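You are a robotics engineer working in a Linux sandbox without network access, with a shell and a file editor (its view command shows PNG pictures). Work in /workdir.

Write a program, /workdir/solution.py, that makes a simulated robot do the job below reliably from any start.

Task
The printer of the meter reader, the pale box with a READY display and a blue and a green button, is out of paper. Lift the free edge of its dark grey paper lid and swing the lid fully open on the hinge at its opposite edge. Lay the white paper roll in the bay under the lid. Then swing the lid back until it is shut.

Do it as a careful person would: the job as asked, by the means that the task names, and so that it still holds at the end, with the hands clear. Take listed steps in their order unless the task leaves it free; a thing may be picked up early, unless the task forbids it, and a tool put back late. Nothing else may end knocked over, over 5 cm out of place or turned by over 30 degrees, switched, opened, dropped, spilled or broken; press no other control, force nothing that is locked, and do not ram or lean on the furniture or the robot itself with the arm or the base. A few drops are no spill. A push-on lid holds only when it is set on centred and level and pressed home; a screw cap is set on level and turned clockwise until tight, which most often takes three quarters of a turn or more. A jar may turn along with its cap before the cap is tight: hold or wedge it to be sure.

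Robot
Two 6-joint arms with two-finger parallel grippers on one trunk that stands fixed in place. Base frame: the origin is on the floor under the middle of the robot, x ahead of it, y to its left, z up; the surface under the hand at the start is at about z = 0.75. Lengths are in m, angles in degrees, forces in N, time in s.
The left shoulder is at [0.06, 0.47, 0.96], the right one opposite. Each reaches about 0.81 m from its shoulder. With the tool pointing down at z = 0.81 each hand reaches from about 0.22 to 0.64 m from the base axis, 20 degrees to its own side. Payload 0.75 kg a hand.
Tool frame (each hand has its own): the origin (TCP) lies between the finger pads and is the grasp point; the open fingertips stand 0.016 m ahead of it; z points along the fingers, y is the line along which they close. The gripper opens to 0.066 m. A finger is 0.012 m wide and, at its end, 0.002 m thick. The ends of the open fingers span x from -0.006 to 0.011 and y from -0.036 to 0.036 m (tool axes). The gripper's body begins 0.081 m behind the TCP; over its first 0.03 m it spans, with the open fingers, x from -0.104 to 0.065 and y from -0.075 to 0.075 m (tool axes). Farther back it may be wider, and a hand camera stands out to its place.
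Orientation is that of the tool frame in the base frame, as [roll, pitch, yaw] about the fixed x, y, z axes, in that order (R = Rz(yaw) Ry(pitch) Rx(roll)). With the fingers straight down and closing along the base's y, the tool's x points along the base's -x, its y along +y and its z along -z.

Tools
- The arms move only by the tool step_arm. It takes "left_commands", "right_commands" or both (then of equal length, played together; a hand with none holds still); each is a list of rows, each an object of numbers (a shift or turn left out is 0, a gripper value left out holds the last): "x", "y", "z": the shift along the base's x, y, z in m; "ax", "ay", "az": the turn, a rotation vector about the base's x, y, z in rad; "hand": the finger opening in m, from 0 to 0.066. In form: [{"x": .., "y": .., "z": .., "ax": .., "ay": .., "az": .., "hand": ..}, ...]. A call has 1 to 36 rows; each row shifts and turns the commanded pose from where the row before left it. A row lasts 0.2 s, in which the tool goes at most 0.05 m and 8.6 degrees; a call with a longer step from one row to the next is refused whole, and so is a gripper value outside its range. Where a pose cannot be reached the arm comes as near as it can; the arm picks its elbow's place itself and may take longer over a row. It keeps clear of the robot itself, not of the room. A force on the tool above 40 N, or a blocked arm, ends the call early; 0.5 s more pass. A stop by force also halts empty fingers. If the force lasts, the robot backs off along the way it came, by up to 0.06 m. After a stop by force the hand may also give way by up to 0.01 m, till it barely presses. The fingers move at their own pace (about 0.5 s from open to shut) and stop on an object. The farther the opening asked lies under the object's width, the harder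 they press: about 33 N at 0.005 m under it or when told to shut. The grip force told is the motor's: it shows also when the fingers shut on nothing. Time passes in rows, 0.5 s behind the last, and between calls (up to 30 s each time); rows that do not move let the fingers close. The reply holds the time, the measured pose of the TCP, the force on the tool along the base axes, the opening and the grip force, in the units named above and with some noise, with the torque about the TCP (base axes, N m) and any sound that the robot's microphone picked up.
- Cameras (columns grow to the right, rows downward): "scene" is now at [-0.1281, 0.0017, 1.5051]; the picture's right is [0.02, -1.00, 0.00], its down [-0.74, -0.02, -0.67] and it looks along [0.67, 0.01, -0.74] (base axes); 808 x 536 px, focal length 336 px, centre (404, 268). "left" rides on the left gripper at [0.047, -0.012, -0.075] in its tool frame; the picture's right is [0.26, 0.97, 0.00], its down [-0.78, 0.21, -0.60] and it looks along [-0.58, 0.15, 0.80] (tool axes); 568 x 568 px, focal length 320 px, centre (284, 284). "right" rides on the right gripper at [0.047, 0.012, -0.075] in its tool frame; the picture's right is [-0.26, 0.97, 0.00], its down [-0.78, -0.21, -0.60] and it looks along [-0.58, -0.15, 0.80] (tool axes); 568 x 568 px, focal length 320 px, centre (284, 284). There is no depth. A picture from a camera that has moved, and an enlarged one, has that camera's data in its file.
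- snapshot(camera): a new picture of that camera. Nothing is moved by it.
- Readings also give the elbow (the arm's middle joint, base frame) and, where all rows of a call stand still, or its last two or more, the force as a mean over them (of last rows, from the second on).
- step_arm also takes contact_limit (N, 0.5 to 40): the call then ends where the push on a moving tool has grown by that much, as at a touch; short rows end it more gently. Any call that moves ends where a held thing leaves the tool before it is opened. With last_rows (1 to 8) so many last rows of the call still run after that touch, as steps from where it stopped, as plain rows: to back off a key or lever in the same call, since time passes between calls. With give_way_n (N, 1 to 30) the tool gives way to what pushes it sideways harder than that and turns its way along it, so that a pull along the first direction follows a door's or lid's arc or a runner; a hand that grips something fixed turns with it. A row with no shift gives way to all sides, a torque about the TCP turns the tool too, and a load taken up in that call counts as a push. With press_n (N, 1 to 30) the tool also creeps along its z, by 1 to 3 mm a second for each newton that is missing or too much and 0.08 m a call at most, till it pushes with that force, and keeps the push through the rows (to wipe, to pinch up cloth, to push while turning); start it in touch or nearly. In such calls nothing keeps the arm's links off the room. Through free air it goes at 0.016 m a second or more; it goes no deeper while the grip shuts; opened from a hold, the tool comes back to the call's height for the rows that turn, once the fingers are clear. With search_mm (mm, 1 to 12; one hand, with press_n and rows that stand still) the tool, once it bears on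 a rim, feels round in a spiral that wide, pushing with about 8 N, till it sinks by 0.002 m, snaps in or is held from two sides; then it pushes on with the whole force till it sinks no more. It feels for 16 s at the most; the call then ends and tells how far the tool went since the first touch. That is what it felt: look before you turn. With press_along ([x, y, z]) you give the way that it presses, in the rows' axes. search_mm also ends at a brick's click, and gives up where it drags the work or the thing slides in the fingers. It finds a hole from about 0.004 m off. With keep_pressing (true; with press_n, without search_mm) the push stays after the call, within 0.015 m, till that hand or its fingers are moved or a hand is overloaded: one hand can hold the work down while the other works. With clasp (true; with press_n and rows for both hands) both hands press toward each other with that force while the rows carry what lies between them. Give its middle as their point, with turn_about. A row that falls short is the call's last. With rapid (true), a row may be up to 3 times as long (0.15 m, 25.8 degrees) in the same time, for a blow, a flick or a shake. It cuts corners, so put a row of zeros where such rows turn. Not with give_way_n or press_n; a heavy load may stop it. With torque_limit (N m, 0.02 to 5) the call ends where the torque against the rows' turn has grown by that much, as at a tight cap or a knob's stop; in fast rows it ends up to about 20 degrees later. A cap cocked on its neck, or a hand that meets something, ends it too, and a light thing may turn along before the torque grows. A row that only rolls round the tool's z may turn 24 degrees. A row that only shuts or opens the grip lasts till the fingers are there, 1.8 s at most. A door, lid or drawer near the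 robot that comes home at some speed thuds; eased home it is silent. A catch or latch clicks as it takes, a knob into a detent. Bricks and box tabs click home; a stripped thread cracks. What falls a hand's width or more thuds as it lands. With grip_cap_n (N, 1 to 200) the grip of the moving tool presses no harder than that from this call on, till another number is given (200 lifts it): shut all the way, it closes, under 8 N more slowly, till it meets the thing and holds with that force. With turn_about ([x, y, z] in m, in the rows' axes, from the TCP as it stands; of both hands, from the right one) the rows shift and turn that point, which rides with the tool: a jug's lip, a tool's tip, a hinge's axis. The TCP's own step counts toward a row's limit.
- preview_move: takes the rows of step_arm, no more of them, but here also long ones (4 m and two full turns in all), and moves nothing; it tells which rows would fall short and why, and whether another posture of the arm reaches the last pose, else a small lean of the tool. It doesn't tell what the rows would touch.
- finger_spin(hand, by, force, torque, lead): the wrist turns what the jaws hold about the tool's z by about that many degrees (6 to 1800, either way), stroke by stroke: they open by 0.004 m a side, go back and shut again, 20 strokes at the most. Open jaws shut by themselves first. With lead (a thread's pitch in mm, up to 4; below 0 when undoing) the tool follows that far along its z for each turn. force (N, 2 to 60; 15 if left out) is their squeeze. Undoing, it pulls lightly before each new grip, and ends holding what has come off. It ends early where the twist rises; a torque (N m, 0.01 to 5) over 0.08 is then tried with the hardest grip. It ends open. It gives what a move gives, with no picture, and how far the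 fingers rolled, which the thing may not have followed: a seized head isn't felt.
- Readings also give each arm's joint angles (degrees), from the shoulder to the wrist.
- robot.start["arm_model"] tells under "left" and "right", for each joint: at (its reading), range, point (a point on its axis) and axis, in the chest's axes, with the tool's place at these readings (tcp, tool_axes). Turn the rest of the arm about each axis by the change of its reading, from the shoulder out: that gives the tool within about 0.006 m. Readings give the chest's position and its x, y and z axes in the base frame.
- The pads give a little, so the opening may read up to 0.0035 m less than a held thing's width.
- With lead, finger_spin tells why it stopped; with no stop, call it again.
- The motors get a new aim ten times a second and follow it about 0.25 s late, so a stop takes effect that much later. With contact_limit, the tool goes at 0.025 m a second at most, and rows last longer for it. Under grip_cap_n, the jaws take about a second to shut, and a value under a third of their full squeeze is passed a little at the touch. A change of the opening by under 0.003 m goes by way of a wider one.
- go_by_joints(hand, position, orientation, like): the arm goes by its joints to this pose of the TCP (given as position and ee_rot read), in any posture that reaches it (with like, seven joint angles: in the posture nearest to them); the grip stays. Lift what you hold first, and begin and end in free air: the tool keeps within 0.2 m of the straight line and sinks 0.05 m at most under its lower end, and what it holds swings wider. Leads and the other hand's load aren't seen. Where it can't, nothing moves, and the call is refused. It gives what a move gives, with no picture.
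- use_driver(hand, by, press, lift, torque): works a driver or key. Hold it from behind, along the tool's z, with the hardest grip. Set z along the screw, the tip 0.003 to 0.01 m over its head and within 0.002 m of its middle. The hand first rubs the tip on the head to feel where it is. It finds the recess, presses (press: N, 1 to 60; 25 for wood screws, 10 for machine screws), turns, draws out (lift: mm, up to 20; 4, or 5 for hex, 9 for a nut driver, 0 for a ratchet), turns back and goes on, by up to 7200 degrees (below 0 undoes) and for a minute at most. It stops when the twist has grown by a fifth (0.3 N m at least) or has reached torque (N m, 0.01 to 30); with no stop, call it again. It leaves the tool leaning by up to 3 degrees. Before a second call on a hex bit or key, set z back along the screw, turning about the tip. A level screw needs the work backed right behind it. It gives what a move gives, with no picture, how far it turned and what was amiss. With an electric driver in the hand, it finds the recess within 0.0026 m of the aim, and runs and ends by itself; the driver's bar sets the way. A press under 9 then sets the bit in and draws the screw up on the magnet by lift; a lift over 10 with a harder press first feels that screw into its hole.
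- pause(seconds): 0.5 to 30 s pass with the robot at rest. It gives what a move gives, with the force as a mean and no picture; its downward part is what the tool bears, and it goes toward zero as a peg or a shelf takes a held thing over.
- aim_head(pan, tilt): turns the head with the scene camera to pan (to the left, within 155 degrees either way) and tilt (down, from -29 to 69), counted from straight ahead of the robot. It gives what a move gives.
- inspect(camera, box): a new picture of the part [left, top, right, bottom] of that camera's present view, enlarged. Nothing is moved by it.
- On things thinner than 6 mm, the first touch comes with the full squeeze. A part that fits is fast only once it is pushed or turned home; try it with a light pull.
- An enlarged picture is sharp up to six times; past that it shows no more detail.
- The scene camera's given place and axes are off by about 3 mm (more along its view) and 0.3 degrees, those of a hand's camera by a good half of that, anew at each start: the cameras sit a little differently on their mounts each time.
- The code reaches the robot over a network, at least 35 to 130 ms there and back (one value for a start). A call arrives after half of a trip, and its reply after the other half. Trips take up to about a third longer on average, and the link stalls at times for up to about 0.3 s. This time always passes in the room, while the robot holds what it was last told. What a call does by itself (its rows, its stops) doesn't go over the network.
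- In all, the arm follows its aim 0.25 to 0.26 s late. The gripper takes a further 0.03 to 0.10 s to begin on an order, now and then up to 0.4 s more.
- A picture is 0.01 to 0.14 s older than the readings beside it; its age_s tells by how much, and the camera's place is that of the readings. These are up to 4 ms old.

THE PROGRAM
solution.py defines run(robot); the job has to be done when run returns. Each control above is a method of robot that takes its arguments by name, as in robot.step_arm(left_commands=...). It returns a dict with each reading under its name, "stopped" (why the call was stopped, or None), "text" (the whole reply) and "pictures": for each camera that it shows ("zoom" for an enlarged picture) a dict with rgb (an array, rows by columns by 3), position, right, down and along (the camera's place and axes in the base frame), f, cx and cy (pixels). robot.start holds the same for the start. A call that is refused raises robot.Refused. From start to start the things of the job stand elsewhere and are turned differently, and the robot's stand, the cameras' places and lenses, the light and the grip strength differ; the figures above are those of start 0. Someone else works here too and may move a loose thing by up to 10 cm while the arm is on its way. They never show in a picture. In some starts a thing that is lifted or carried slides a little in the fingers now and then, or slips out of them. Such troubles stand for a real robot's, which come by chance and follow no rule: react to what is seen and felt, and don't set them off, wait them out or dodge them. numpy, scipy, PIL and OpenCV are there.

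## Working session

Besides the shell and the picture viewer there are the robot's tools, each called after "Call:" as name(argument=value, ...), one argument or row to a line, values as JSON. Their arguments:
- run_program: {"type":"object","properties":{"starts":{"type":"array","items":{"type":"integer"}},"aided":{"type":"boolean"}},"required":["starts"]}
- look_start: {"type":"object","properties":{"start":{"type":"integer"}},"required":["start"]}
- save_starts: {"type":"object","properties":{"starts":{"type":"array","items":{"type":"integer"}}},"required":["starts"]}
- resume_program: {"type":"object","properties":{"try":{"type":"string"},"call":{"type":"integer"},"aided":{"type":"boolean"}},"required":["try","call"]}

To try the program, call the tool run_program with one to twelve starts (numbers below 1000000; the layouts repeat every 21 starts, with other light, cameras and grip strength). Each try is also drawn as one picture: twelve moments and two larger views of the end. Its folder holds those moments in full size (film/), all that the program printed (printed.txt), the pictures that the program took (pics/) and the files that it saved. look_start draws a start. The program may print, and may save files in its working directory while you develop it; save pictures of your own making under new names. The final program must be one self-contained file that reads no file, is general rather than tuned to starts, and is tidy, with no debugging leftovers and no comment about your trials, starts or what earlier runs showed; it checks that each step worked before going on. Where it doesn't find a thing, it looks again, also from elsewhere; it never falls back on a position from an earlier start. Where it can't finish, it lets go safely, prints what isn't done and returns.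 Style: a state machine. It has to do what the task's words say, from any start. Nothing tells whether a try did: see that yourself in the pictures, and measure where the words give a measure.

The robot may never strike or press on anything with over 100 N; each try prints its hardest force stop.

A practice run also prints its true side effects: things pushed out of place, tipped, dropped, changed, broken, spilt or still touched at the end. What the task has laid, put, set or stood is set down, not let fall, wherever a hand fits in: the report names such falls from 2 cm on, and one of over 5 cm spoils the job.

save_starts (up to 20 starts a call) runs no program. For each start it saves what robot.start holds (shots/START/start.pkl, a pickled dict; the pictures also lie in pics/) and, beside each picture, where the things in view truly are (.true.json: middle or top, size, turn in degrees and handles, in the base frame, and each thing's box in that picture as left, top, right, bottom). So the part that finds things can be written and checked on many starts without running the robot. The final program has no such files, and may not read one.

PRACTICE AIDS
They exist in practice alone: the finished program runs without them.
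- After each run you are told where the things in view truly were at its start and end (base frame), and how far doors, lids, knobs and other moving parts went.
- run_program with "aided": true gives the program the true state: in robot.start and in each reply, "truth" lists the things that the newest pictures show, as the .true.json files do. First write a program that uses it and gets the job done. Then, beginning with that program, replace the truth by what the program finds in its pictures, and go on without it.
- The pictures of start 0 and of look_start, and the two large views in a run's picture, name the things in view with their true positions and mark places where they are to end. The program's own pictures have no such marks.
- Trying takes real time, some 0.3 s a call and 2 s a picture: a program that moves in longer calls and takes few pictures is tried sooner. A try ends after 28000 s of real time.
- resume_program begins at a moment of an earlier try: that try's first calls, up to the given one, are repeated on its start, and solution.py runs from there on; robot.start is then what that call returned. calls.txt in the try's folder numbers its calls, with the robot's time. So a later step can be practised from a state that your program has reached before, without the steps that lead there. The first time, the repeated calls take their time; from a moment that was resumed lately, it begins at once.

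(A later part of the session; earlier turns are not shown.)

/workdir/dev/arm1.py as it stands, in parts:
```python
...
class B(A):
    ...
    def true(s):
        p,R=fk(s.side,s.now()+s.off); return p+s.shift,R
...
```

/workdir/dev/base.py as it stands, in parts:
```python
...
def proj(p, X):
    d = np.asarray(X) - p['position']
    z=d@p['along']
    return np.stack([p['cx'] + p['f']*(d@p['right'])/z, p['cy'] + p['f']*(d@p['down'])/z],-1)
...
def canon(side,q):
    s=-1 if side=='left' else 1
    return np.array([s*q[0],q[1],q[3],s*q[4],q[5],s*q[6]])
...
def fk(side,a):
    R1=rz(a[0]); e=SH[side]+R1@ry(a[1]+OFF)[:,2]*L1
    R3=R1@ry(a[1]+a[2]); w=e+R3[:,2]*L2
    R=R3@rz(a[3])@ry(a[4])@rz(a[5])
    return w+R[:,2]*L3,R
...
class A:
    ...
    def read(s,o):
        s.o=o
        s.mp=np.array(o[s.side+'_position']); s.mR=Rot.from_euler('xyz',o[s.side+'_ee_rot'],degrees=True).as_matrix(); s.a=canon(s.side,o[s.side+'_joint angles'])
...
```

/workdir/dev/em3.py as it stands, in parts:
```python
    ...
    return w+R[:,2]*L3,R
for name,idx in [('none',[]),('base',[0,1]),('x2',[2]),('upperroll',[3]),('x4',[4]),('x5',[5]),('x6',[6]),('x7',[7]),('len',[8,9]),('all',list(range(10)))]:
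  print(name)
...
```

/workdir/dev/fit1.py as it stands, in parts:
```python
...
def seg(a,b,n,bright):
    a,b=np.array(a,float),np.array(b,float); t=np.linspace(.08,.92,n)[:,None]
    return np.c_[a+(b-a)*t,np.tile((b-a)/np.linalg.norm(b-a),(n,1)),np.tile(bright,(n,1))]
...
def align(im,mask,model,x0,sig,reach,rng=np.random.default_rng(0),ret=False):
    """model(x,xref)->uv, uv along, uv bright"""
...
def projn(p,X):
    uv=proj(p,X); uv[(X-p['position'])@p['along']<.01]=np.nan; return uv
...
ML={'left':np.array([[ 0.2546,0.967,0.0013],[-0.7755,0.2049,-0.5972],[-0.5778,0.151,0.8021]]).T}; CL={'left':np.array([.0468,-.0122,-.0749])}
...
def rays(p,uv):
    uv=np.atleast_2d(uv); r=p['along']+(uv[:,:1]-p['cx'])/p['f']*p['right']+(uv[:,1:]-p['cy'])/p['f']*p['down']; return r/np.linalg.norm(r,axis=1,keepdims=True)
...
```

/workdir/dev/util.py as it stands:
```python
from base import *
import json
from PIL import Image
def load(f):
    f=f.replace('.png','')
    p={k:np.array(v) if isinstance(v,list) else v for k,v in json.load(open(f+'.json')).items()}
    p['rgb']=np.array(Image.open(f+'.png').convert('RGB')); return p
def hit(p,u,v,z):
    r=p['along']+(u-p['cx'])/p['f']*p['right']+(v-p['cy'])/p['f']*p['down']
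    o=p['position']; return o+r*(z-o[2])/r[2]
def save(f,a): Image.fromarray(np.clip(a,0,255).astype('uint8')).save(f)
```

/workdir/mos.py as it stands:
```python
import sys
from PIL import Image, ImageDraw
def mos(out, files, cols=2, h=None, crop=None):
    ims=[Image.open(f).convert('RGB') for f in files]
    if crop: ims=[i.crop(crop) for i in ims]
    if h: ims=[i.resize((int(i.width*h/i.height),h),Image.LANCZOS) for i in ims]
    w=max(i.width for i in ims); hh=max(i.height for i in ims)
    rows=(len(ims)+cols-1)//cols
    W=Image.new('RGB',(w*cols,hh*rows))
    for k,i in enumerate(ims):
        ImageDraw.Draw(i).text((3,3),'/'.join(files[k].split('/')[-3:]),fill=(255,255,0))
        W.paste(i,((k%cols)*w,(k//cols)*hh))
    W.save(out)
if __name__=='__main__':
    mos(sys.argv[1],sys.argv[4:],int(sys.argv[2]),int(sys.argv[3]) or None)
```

```bash
cd /workdir/dev; python3 - <<'EOF'
from fit1 import *
for st in range(40):
    o=pickle.load(open(f'../shots/{st}/start.pkl','rb'))
    a=canon('left',o['left_joint angles']); p,R=fk('left',a)
    if np.abs(np.array(o['chest position'])-[0,0,.96]).max()>.0006: print(st,o['chest position'],o['chest axes'][2],(p-o['left_position'])*1e3, o['left_wrist_force'],o['right_wrist_force'])
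EOF
cat > em4.py <<'EOF'
s=open('em3.py').read().replace("[('none',[]),('base',[0,1]),('x2',[2]),('upperroll',[3]),('x4',[4]),('x5',[5]),('x6',[6]),('x7',[7]),('len',[8,9]),('all',list(range(10)))]","[('base',[0,1])]")
s+="""    if 'start1' in f or 'start8' in f:
        for m,e in zip(Ms,E): print(m['a'].round(0),(e[:3]*1e3).round(1),np.degrees(e[3:]).round(2),(np.sqrt(np.diag(m['cov']))[:3]*1e3).round(1))
"""
exec(s)
EOF
python3 em4.py
```

```text
13 [-0.0029, -0.0088, 0.96] [-0.0032, -0.01, 0.9999] [0.1306 0.111  0.0788] [-0.3, -0.5, 0.1] [-0.8, -0.7, -0.3]
34 [-0.0029, -0.0085, 0.96] [-0.0032, -0.01, 0.9999] [ 0.2306  0.211  -0.2212] [-0.3, -0.6, 0.9] [0.3, -0.1, -1.2]
base
 54 off [ 0.3 -0.2  0.1 -0.5  1.3 -8.8] mt [ 0.  -0.7 -2.7] rd [ 3.1 -0.8 -0.2] -0.1 rms [0.7 0.7 0.6] [0.17 0.07 0.11] [ 0.04 -0.01]
 110 off [ 0.7  0.1 -0.1 -2.4 -1.  -1.2] mt [ 1.6 -0.7 -1.2] rd [-4.1  1.2  0.1] -0.2 rms [1.9 1.6 0.6] [0.42 0.41 0.21] [ 0.23 -0.25]
[ -59.   18.   93.   32.   62. -163.] [0.1 0.4 0.9] [-0.2   0.17 -0.13] [0.6 1.  1.1]
[-31.   8. 106.  -3.  23. -94.] [-0.9  0.1 -0.5] [-0.04  0.05 -0.27] [0.7 1.  0.7]
[ -70.   26.   88.   41.   62. -111.] [-1.3  0.8  0.2] [-0.16  0.01 -0.24] [1.7 1.2 1.4]
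[-45.  19.  85.  15.  67. -81.] [-0.2  0.3 -0.1] [-0.13 -0.18 -0.03] [0.5 0.8 0.9]
[ -67.   12.  100.   41.   59. -104.] [-0.8 -0.6  0.9] [ 0.02 -0.17 -0.02] [1.2 1.2 1.5]
[ -68.   40.   80.   70.   63. -127.] [-0.2  0.2 -0.2] [0.25 0.28 0.04] [1.4 0.7 0.8]
[-50.  13. 100.  35.  48. -81.] [0.1 0.2 0.2] [ 0.12 -0.39 -0.09] [0.4 0.7 0.6]
[-56.   8.  99.  17.  64. -60.] [0.5 1.1 0.2] [-0.09 -0.27  0.01] [0.8 1.2 1.4]
[-65.  27.  82.  38.  66. -69.] [-0.5  0.9  0.5] [-0.02  0.24  0.1 ] [1.1 0.8 1.1]
[-40.  20.  99.  24.  45. -52.] [-0.1 -0.5  0.3] [-0.07 -0.1  -0.1 ] [0.3 0.5 0.4]
[-42.   0. 117.  16.  32. -32.] [ 0.4 -0.3 -0.5] [-0.01 -0.11  0.08] [0.4 0.8 0.7]
[-32.   4. 118.  -8.  42.   9.] [-0.3 -1.1 -0.1] [ 0.11 -0.09  0.18] [0.6 0.9 0.7]
[-44.   7. 104.   5.  47.  -1.] [ 0.   1.1 -0.8] [-0.07  0.06  0.3 ] [0.6 1.  1.6]
[-37.   0. 128.   4.  20.  12.] [ 0.3 -1.4  0.3] [ 0.09 -0.01  0.09] [0.3 0.6 0.5]
[-59.   7. 124.  69.  51. -11.] [-0.1 -0.1 -0.9] [ 0.04 -0.03  0.19] [0.3 0.7 0.5]
[-23.  40.  55.   1.  85. 120.] [-0.  -0.3 -0.3] [0.1  0.04 0.04] [0.6 0.8 0.3]
[-62.  31.  74.  46.  68.  93.] [ 8.5 -6.5 -1.3] [1.8  1.78 0.76] [2.1 1.9 1.3]
[-57.   0. 127.  72.  45.  81.] [ 1.1 -1.2  0.1] [-0.23 -0.04  0.16] [0.3 0.8 0.6]
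[-44.  46.  57.  58.  67. 103.] [-0.3  1.7  0.9] [-0.46  0.   -0.15] [1.3 1.1 0.4]
[-70.  22. 105.  64.  69. 141.] [ 0.3 -0.5  0.4] [-0.15 -0.06  0.05] [0.7 0.7 1. ]
[-59.  24.  98.  65.  50. 151.] [-0.8  0.6  0.5] [0.07 0.09 0.12] [0.5 0.5 0.8]
 58 off [-0.9 -0.1 -0.3  1.9 -2.9  2.6] mt [-1.2  1.2  0.6] rd [-9.7  0.8 -1.1] 0.2 rms [0.5 0.7 0.3] [0.17 0.1  0.12] [0.01 0.07]
 66 off [-1.3  0.3  0.1  3.7  0.7 -1.4] mt [-0.7 -0.2 -0.1] rd [ 3.5 -1.1  0.1] 0.1 rms [0.6 0.8 0.6] [0.18 0.08 0.15] [ 0.68 -0.57]
[ -58.   18.   93.   32.   61. -162.] [ 0.1 -0.2  1. ] [-0.05  0.12  0.04] [0.6 0.7 1. ]
[-31.   8. 106.  -4.  23. -93.] [-0.4  0.  -0.5] [ 0.11 -0.01 -0.21] [0.7 0.8 0.6]
[ -70.   26.   88.   42.   63. -111.] [-1.6  1.4  0.3] [-0.04  0.02 -0.34] [2.  2.5 1.7]
[-45.  19.  85.  15.  67. -81.] [-0.8  0.9  0.8] [-0.31 -0.05 -0.15] [0.5 0.7 0.7]
[ -67.   12.  101.   41.   58. -104.] [-1.2  0.5  0.1] [-0.03 -0.15 -0.14] [1.  1.5 1.1]
[ -68.   39.   82.   70.   63. -128.] [ 0.  -0.   0.5] [0.16 0.14 0.02] [1.2 0.7 0.7]
[-50.  14.  99.  35.  48. -81.] [-0.6  0.5  0.4] [-0.13 -0.12 -0.17] [0.4 0.6 0.5]
[-56.   8. 100.  17.  63. -60.] [0.  0.7 0.2] [-0.2  -0.12 -0.08] [0.7 1.3 1.3]
[-65.  27.  82.  38.  66. -69.] [-0.4  0.1  0.4] [0.07 0.12 0.01] [1.  0.7 1. ]
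[-40.  19. 100.  24.  45. -51.] [ 0.1 -0.3 -0.5] [ 0.05 -0.02 -0.02] [0.2 0.5 0.4]
[-42.   1. 116.  16.  32. -33.] [ 0.9 -0.4 -0.3] [0.03 0.02 0.14] [0.4 0.7 0.5]
[-32.   3. 119.  -8.  41.   8.] [ 0.  -1.6 -0.1] [ 0.18 -0.08  0.25] [0.5 0.9 0.7]
[-44.   7. 104.   5.  47.  -1.] [ 0.1 -0.1 -0.7] [-0.02 -0.07  0.15] [0.5 1.  1.5]
[-37.   0. 128.   4.  19.  13.] [ 0.9 -1.5 -0.6] [ 0.18 -0.09  0.21] [0.3 0.7 0.5]
[-59.   7. 124.  69.  52. -11.] [ 0.5 -0.6 -0.9] [ 0.09 -0.03  0.19] [0.5 0.9 0.9]
[-23.  39.  56.   0.  85. 120.] [ 0.4 -0.9  0.1] [0.28 0.07 0.22] [0.6 0.7 0.3]
[-61.  31.  74.  45.  68.  94.] [-0.2  0.5  0.6] [-0.1   0.07 -0.05] [0.6 0.5 1.1]
[-56.   1. 128.  73.  44.  80.] [ 0.2 -0.1 -0.4] [-0.17  0.    0.04] [0.4 0.9 0.7]
[-44.  46.  57.  58.  66. 103.] [0.  1.8 0.9] [-0.53  0.11 -0.06] [1.4 1.2 0.5]
[-70.  23. 104.  64.  69. 141.] [-0.1 -0.3  0.8] [-0.02 -0.   -0.02] [0.7 0.7 0.9]
[-59.  24.  99.  65.  50. 151.] [-0.1  0.4  1. ] [-0.07 -0.   -0.03] [0.5 0.5 0.8]
```

```bash
cd /workdir/dev; python3 - <<'EOF'
from fit1 import *
ims=[]
for st in [0,1,4,8]:
    D=pickle.load(open(f'../runs/008_start{st}/views.pkl','rb'))
    m=np.percentile(np.array([o['pictures']['left']['rgb'] for o in D]),70,axis=0).astype('u1')
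    ims.append(m[130:400,60:520])
im=np.vstack([np.hstack(ims[:2]),np.hstack(ims[2:])])
save('../pics/a.png',cv2.resize(im,None,fx=1.5,fy=1.5))
save('../pics/b.png',D[0]['pictures']['left']['rgb'])
EOF
```

```text
(no output)
```

View /workdir/pics/a.png

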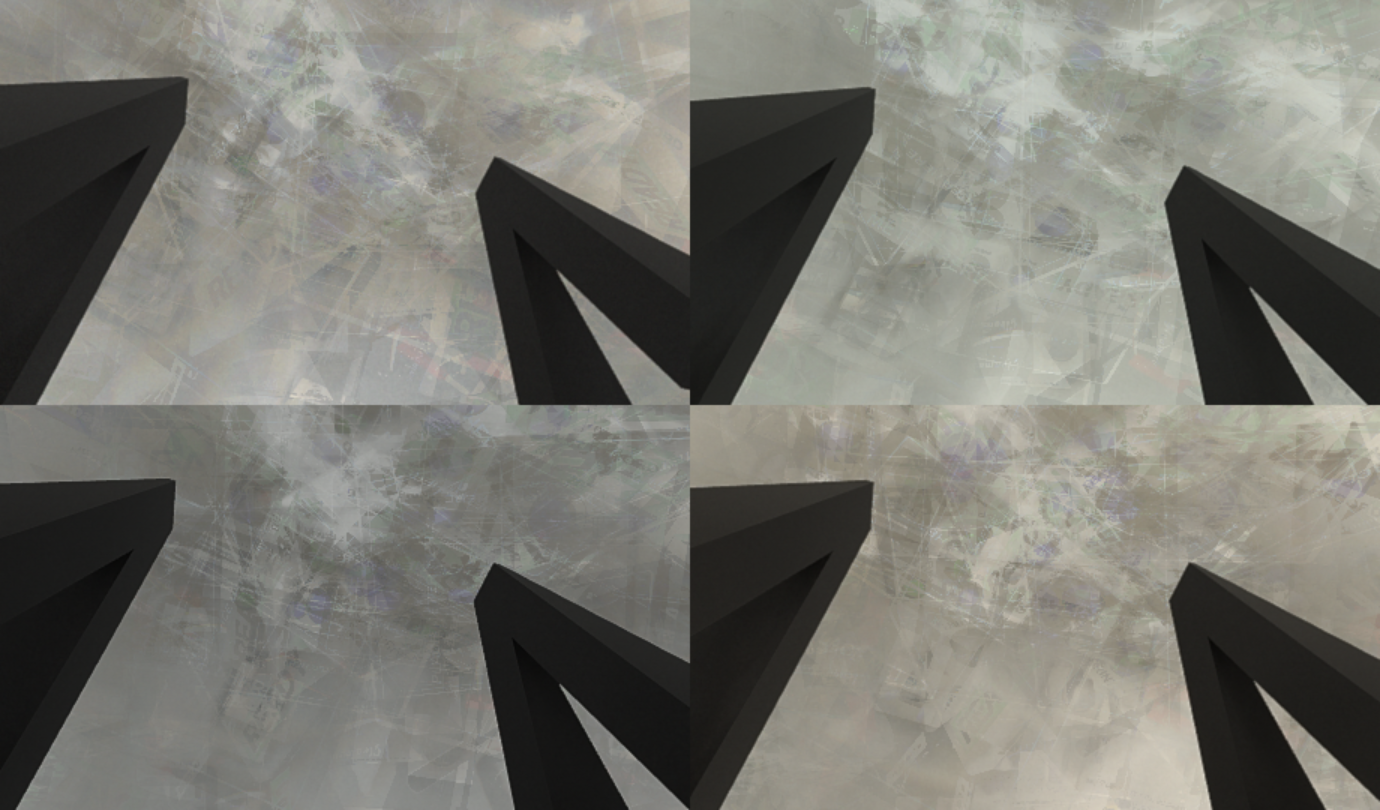

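```bash
cd /workdir/dev; cat > fing.py <<'EOF'
from fit1 import *
MT={0:[0,-.7,-2.7],1:[1.8,-.7,-1.8],4:[-1.2,1.2,.6],8:[-.7,-.2,-.1]}
def hc(d,r=np.zeros(3)):
    M=Rot.from_rotvec(r).as_matrix()@ML['left']
    return dict(position=CL['left']+d,right=M[:,0],down=M[:,1],along=M[:,2],f=320.1,cx=284,cy=284)
def on(p,uv,y0,slope=0):
    r=rays(p,uv)[0]; o=p['position']; t=(y0+slope*(.016-o[2])-o[1])/(r[1]+slope*r[2]); return o+r*t
p=hc(np.array(MT[0])*1e-3)
px=lambda u,v:(60+u/1.5,130+v/1.5)
for s,pts in ((-1,[(188,79),(185,124),(38,404)]),(1,[(498,157),(476,194),(519,404)])):
    print([(on(p,px(*q),s*.033)*1e3).round(1) for q in pts])
for s,pts in ((-1,[(181,76),(0,85)]),(1,[(499,157),(689,252)])):
    print([(on(p,px(*q),s*.0345,s*.37)*1e3).round(1) for q in pts])
def fedges(g):
    E=[]
    for s in(-1,1):
        y=s*.033
        E+=[seg((g[0],y,g[1]),(g[2],y,g[1]),8,(0,0,1)),seg((g[2],y,g[1]),(g[3],y,-.025),16,(-1,0,0)),seg((g[4],s*.0345,g[1]),(g[5],s*.049,-.025),16,(1,0,0))]
    return np.vstack(E)
g=np.array([.008,.0165,-.0014,-.010,.008,.017]); fits=[]
for st in MT:
    D=pickle.load(open(f'../runs/008_start{st}/views.pkl','rb'))
    m=np.percentile(np.array([o['pictures']['left']['rgb'] for o in D]),70,axis=0)[...,1]
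    fits.append(gaussian_filter(m,.7))
def fit(im,g,sig=[.002]*3+[.003]*3):
    E=fedges(g)
    def model(x,_):
        q=hc(x[:3],x[3:]); return projn(q,E[:,:3]),projn(q,E[:,:3]+1e-4*E[:,3:6]),projn(q,E[:,:3]+1e-4*E[:,6:])
    return align(im,np.zeros(im.shape,bool),model,np.zeros(6),np.array(sig),16)
for it in range(4):
    rs=[fit(im,g) for im in fits]
    def res(v):
        out=[]
        for i,(r,st) in enumerate(zip(rs,MT)):
            x=v[6+6*i:12+6*i]; u=r['use']
            out+=[((proj(hc(x[:3],x[3:]),fedges(v[:6])[u,:3])-r['f'][u])*r['nrm'][u]).sum(1)/.5,(x[:3]-np.array(MT[st])*1e-3)/.0007,x[3:]/.003]
        return np.concatenate(out)
    s=least_squares(res,np.r_[g,np.ravel([r['x'] for r in rs])],x_scale=.001); g=s.x[:6]
    print((g*1e3).round(2),[(r['inl'].round(2),r['med'].round(2),(r['x'][:3]*1e3).round(1),np.degrees(r['x'][3:]).round(2)) for r in rs])
EOF
python3 fing.py
```

```text
[array([  7.8, -33. ,  16.4]), array([ -2.2, -33. ,  16.9]), array([ -7.6, -33. , -46.2])]
[array([ 8.4, 33. , 14.5]), array([-2. , 33. , 15.8]), array([-12. ,  33. , -32.2])]
[array([  8.1, -34.4,  16.3]), array([ 16.1, -47.6, -19.5])]
[array([ 7.6, 34.3, 16.6]), array([ 16.7,  48.8, -22.6])]
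[83.16 16.73 -1.47 -9.89  7.94 17.48] [(np.float64(0.85), np.float64(0.33), array([-0.4,  0.2, -3.4]), array([ 0.5 ,  0.44, -0.06])), (np.float64(0.88), np.float64(0.34), array([ 1. ,  0.2, -1.7]), array([0.47, 0.47, 0.04])), (np.float64(0.78), np.float64(0.21), array([-1.6,  1.9, -0.1]), array([ 0.59,  0.44, -0.23])), (np.float64(0.78), np.float64(0.21), array([-1.4,  0.6, -0.6]), array([ 0.55,  0.3 , -0.03]))]
[338.36  15.75  -1.31  -9.57   8.14  17.38] [(np.float64(0.7), np.float64(0.06), array([-0.1,  0.1, -2.2]), array([ 0.24,  0.12, -0.05])), (np.float64(0.71), np.float64(0.07), array([ 1.4,  0.1, -0.4]), array([0.17, 0.1 , 0.05])), (np.float64(0.72), np.float64(0.06), array([-1.1,  1.5,  0.6]), array([ 0.29,  0.06, -0.31])), (np.float64(0.73), np.float64(0.11), array([-1. ,  0.7,  0.9]), array([ 0.28, -0.09,  0.01]))]
[5317.83   11.44   -2.12   -9.51    9.51   17.38] [(np.float64(0.79), np.float64(0.05), array([ 0.1,  0.1, -2.9]), array([ 0.19,  0.11, -0.04])), (np.float64(0.79), np.float64(0.07), array([ 1.5,  0. , -1.4]), array([0.15, 0.11, 0.05])), (np.float64(0.8), np.float64(0.06), array([-1.1,  1.7,  0.2]), array([ 0.25,  0.05, -0.25])), (np.float64(0.79), np.float64(0.09), array([-0.8,  0.5,  0. ]), array([ 0.22, -0.12, -0.01]))]
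[85086.31    11.83    -1.96    -9.43     9.39    17.37] [(np.float64(0.83), np.float64(0.05), array([ 0.1,  0. , -2.7]), array([ 0.14,  0.07, -0.08])), (np.float64(0.81), np.float64(0.07), array([ 1.5,  0. , -1. ]), array([0.07, 0.  , 0.02])), (np.float64(0.83), np.float64(0.06), array([-1.1,  1.6,  0.3]), array([ 0.21,  0.03, -0.29])), (np.float64(0.83), np.float64(0.06), array([-0.8,  0.4, -0.1]), array([ 0.19, -0.12, -0.06]))]
```

```bash
cd /workdir/dev; sed -i 's/        out=\[\]$/        out=[(v[:6]-[.008,.0165,-.0018,-.0095,.008,.0174])\/.0005]/' fing.py; python3 fing.py | tail -1
python3 - <<'EOF'
from fit1 import *
import json
ims=[]
for st in range(40):
    o=pickle.load(open(f'../shots/{st}/start.pkl','rb')); p=o['pictures']['scene']
    T=[t for f in __import__('glob').glob(f'../shots/{st}/pics/*scene.true.json') for t in json.load(open(f))['things'] if 'roll' in t['name']]
    if not T: ims.append(np.zeros((160,160,3),'u1')); continue
    c=proj(p,T[0]['centre']); im=cv2.getRectSubPix(p['rgb'],(64,64),tuple(c)); im=cv2.resize(im,(160,160),interpolation=cv2.INTER_CUBIC); cv2.putText(im,str(st),(2,14),0,.5,(255,0,0),1); ims.append(im)
save('../pics/a.png',np.vstack([np.hstack(ims[i:i+8]) for i in range(0,40,8)]))
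EOF
```

```text
[  8.02  16.26  -1.69 -10.02   8.1   17.53] [(np.float64(0.86), np.float64(0.09), array([ 0.2, -0.5, -2.9]), array([ 0.25,  0.05, -0.2 ])), (np.float64(0.85), np.float64(0.09), array([ 1.6, -0.3, -1.1]), array([ 0.24,  0.08, -0.08])), (np.float64(0.86), np.float64(0.11), array([-1. ,  1.4,  0.4]), array([ 0.39,  0.03, -0.35])), (np.float64(0.84), np.float64(0.08), array([-0.7,  0.2,  0. ]), array([ 0.37, -0.14, -0.14]))]
```

View /workdir/pics/a.png

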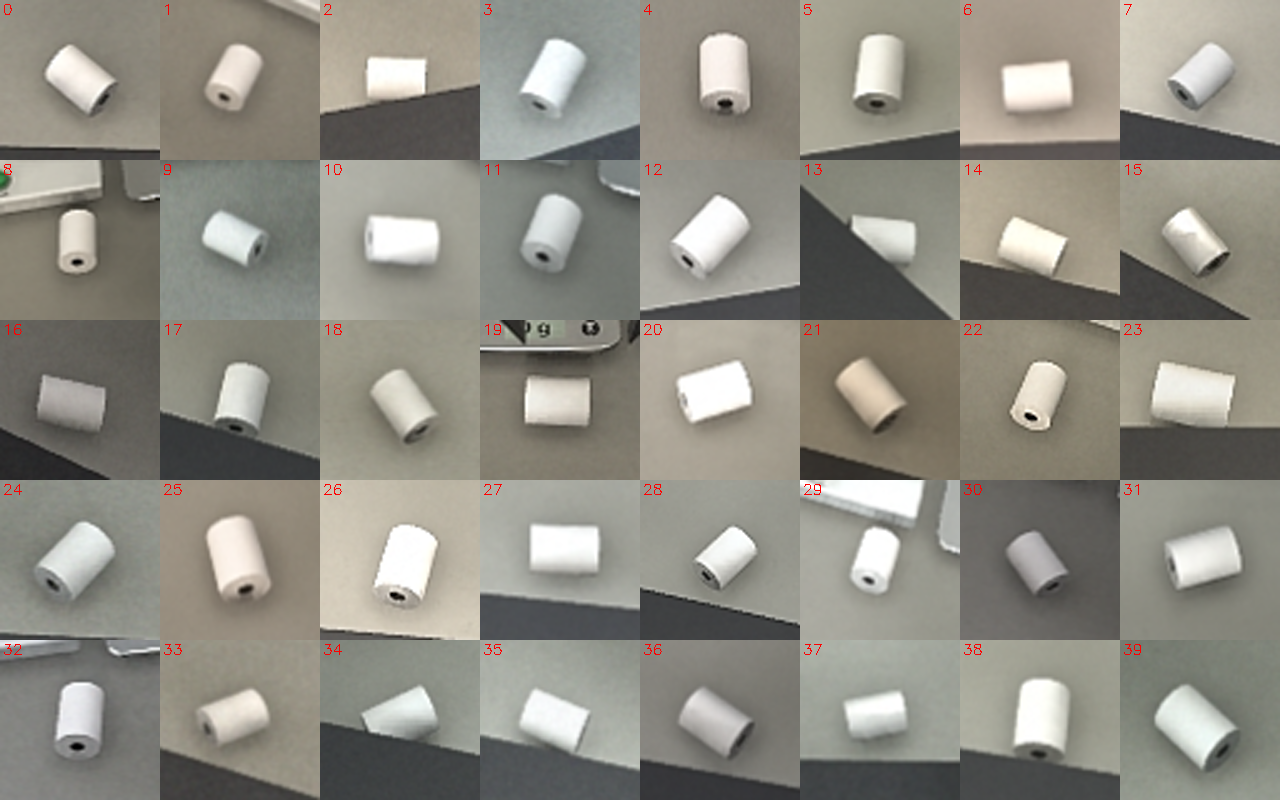

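```bash
cd /workdir; ls runs/007_start0/pics/*zoom.png | xargs -n1 basename | tr '\n' ' '; grep LID runs/007_start0/log.txt; python3 mos.py pics/a.png 3 330 $(ls runs/007_start0/pics/*zoom.png | sed -n '1p;2p;4p;5p;9p;10p;11p;12p;13p')
```

```text
013_zoom.png 017_zoom.png 021_zoom.png 027_zoom.png 031_zoom.png 034_zoom.png 039_zoom.png 048_zoom.png 052_zoom.png 055_zoom.png 060_zoom.png 063_zoom.png LID 4.7 tip [-47.8   0.5  42.7]
LID 32.7 tip [-33.2  10.3  94.2]
LID 33.3 tip [-66.4   0.5  96.7]
LID 65.9 tip [  4.4  -2.8 140.1]
LID 101.8 tip [ 63.7  -2.8 143.4]
LID 101.9 tip [ 24.5  15.9 179.1]
LID 101.9 tip [-81.7  77.6 166.4]
LID 93.9 tip [ 99.   27.1 127.8]
LID 49.3 tip [ 21.9  24.6 127. ]
LID 19.8 tip [-21.3  20.1  95. ]
LID -0.0 tip [-27.1  15.2  66.7]
LID -0.0 tip [-56.6  50.2 137.2]
```

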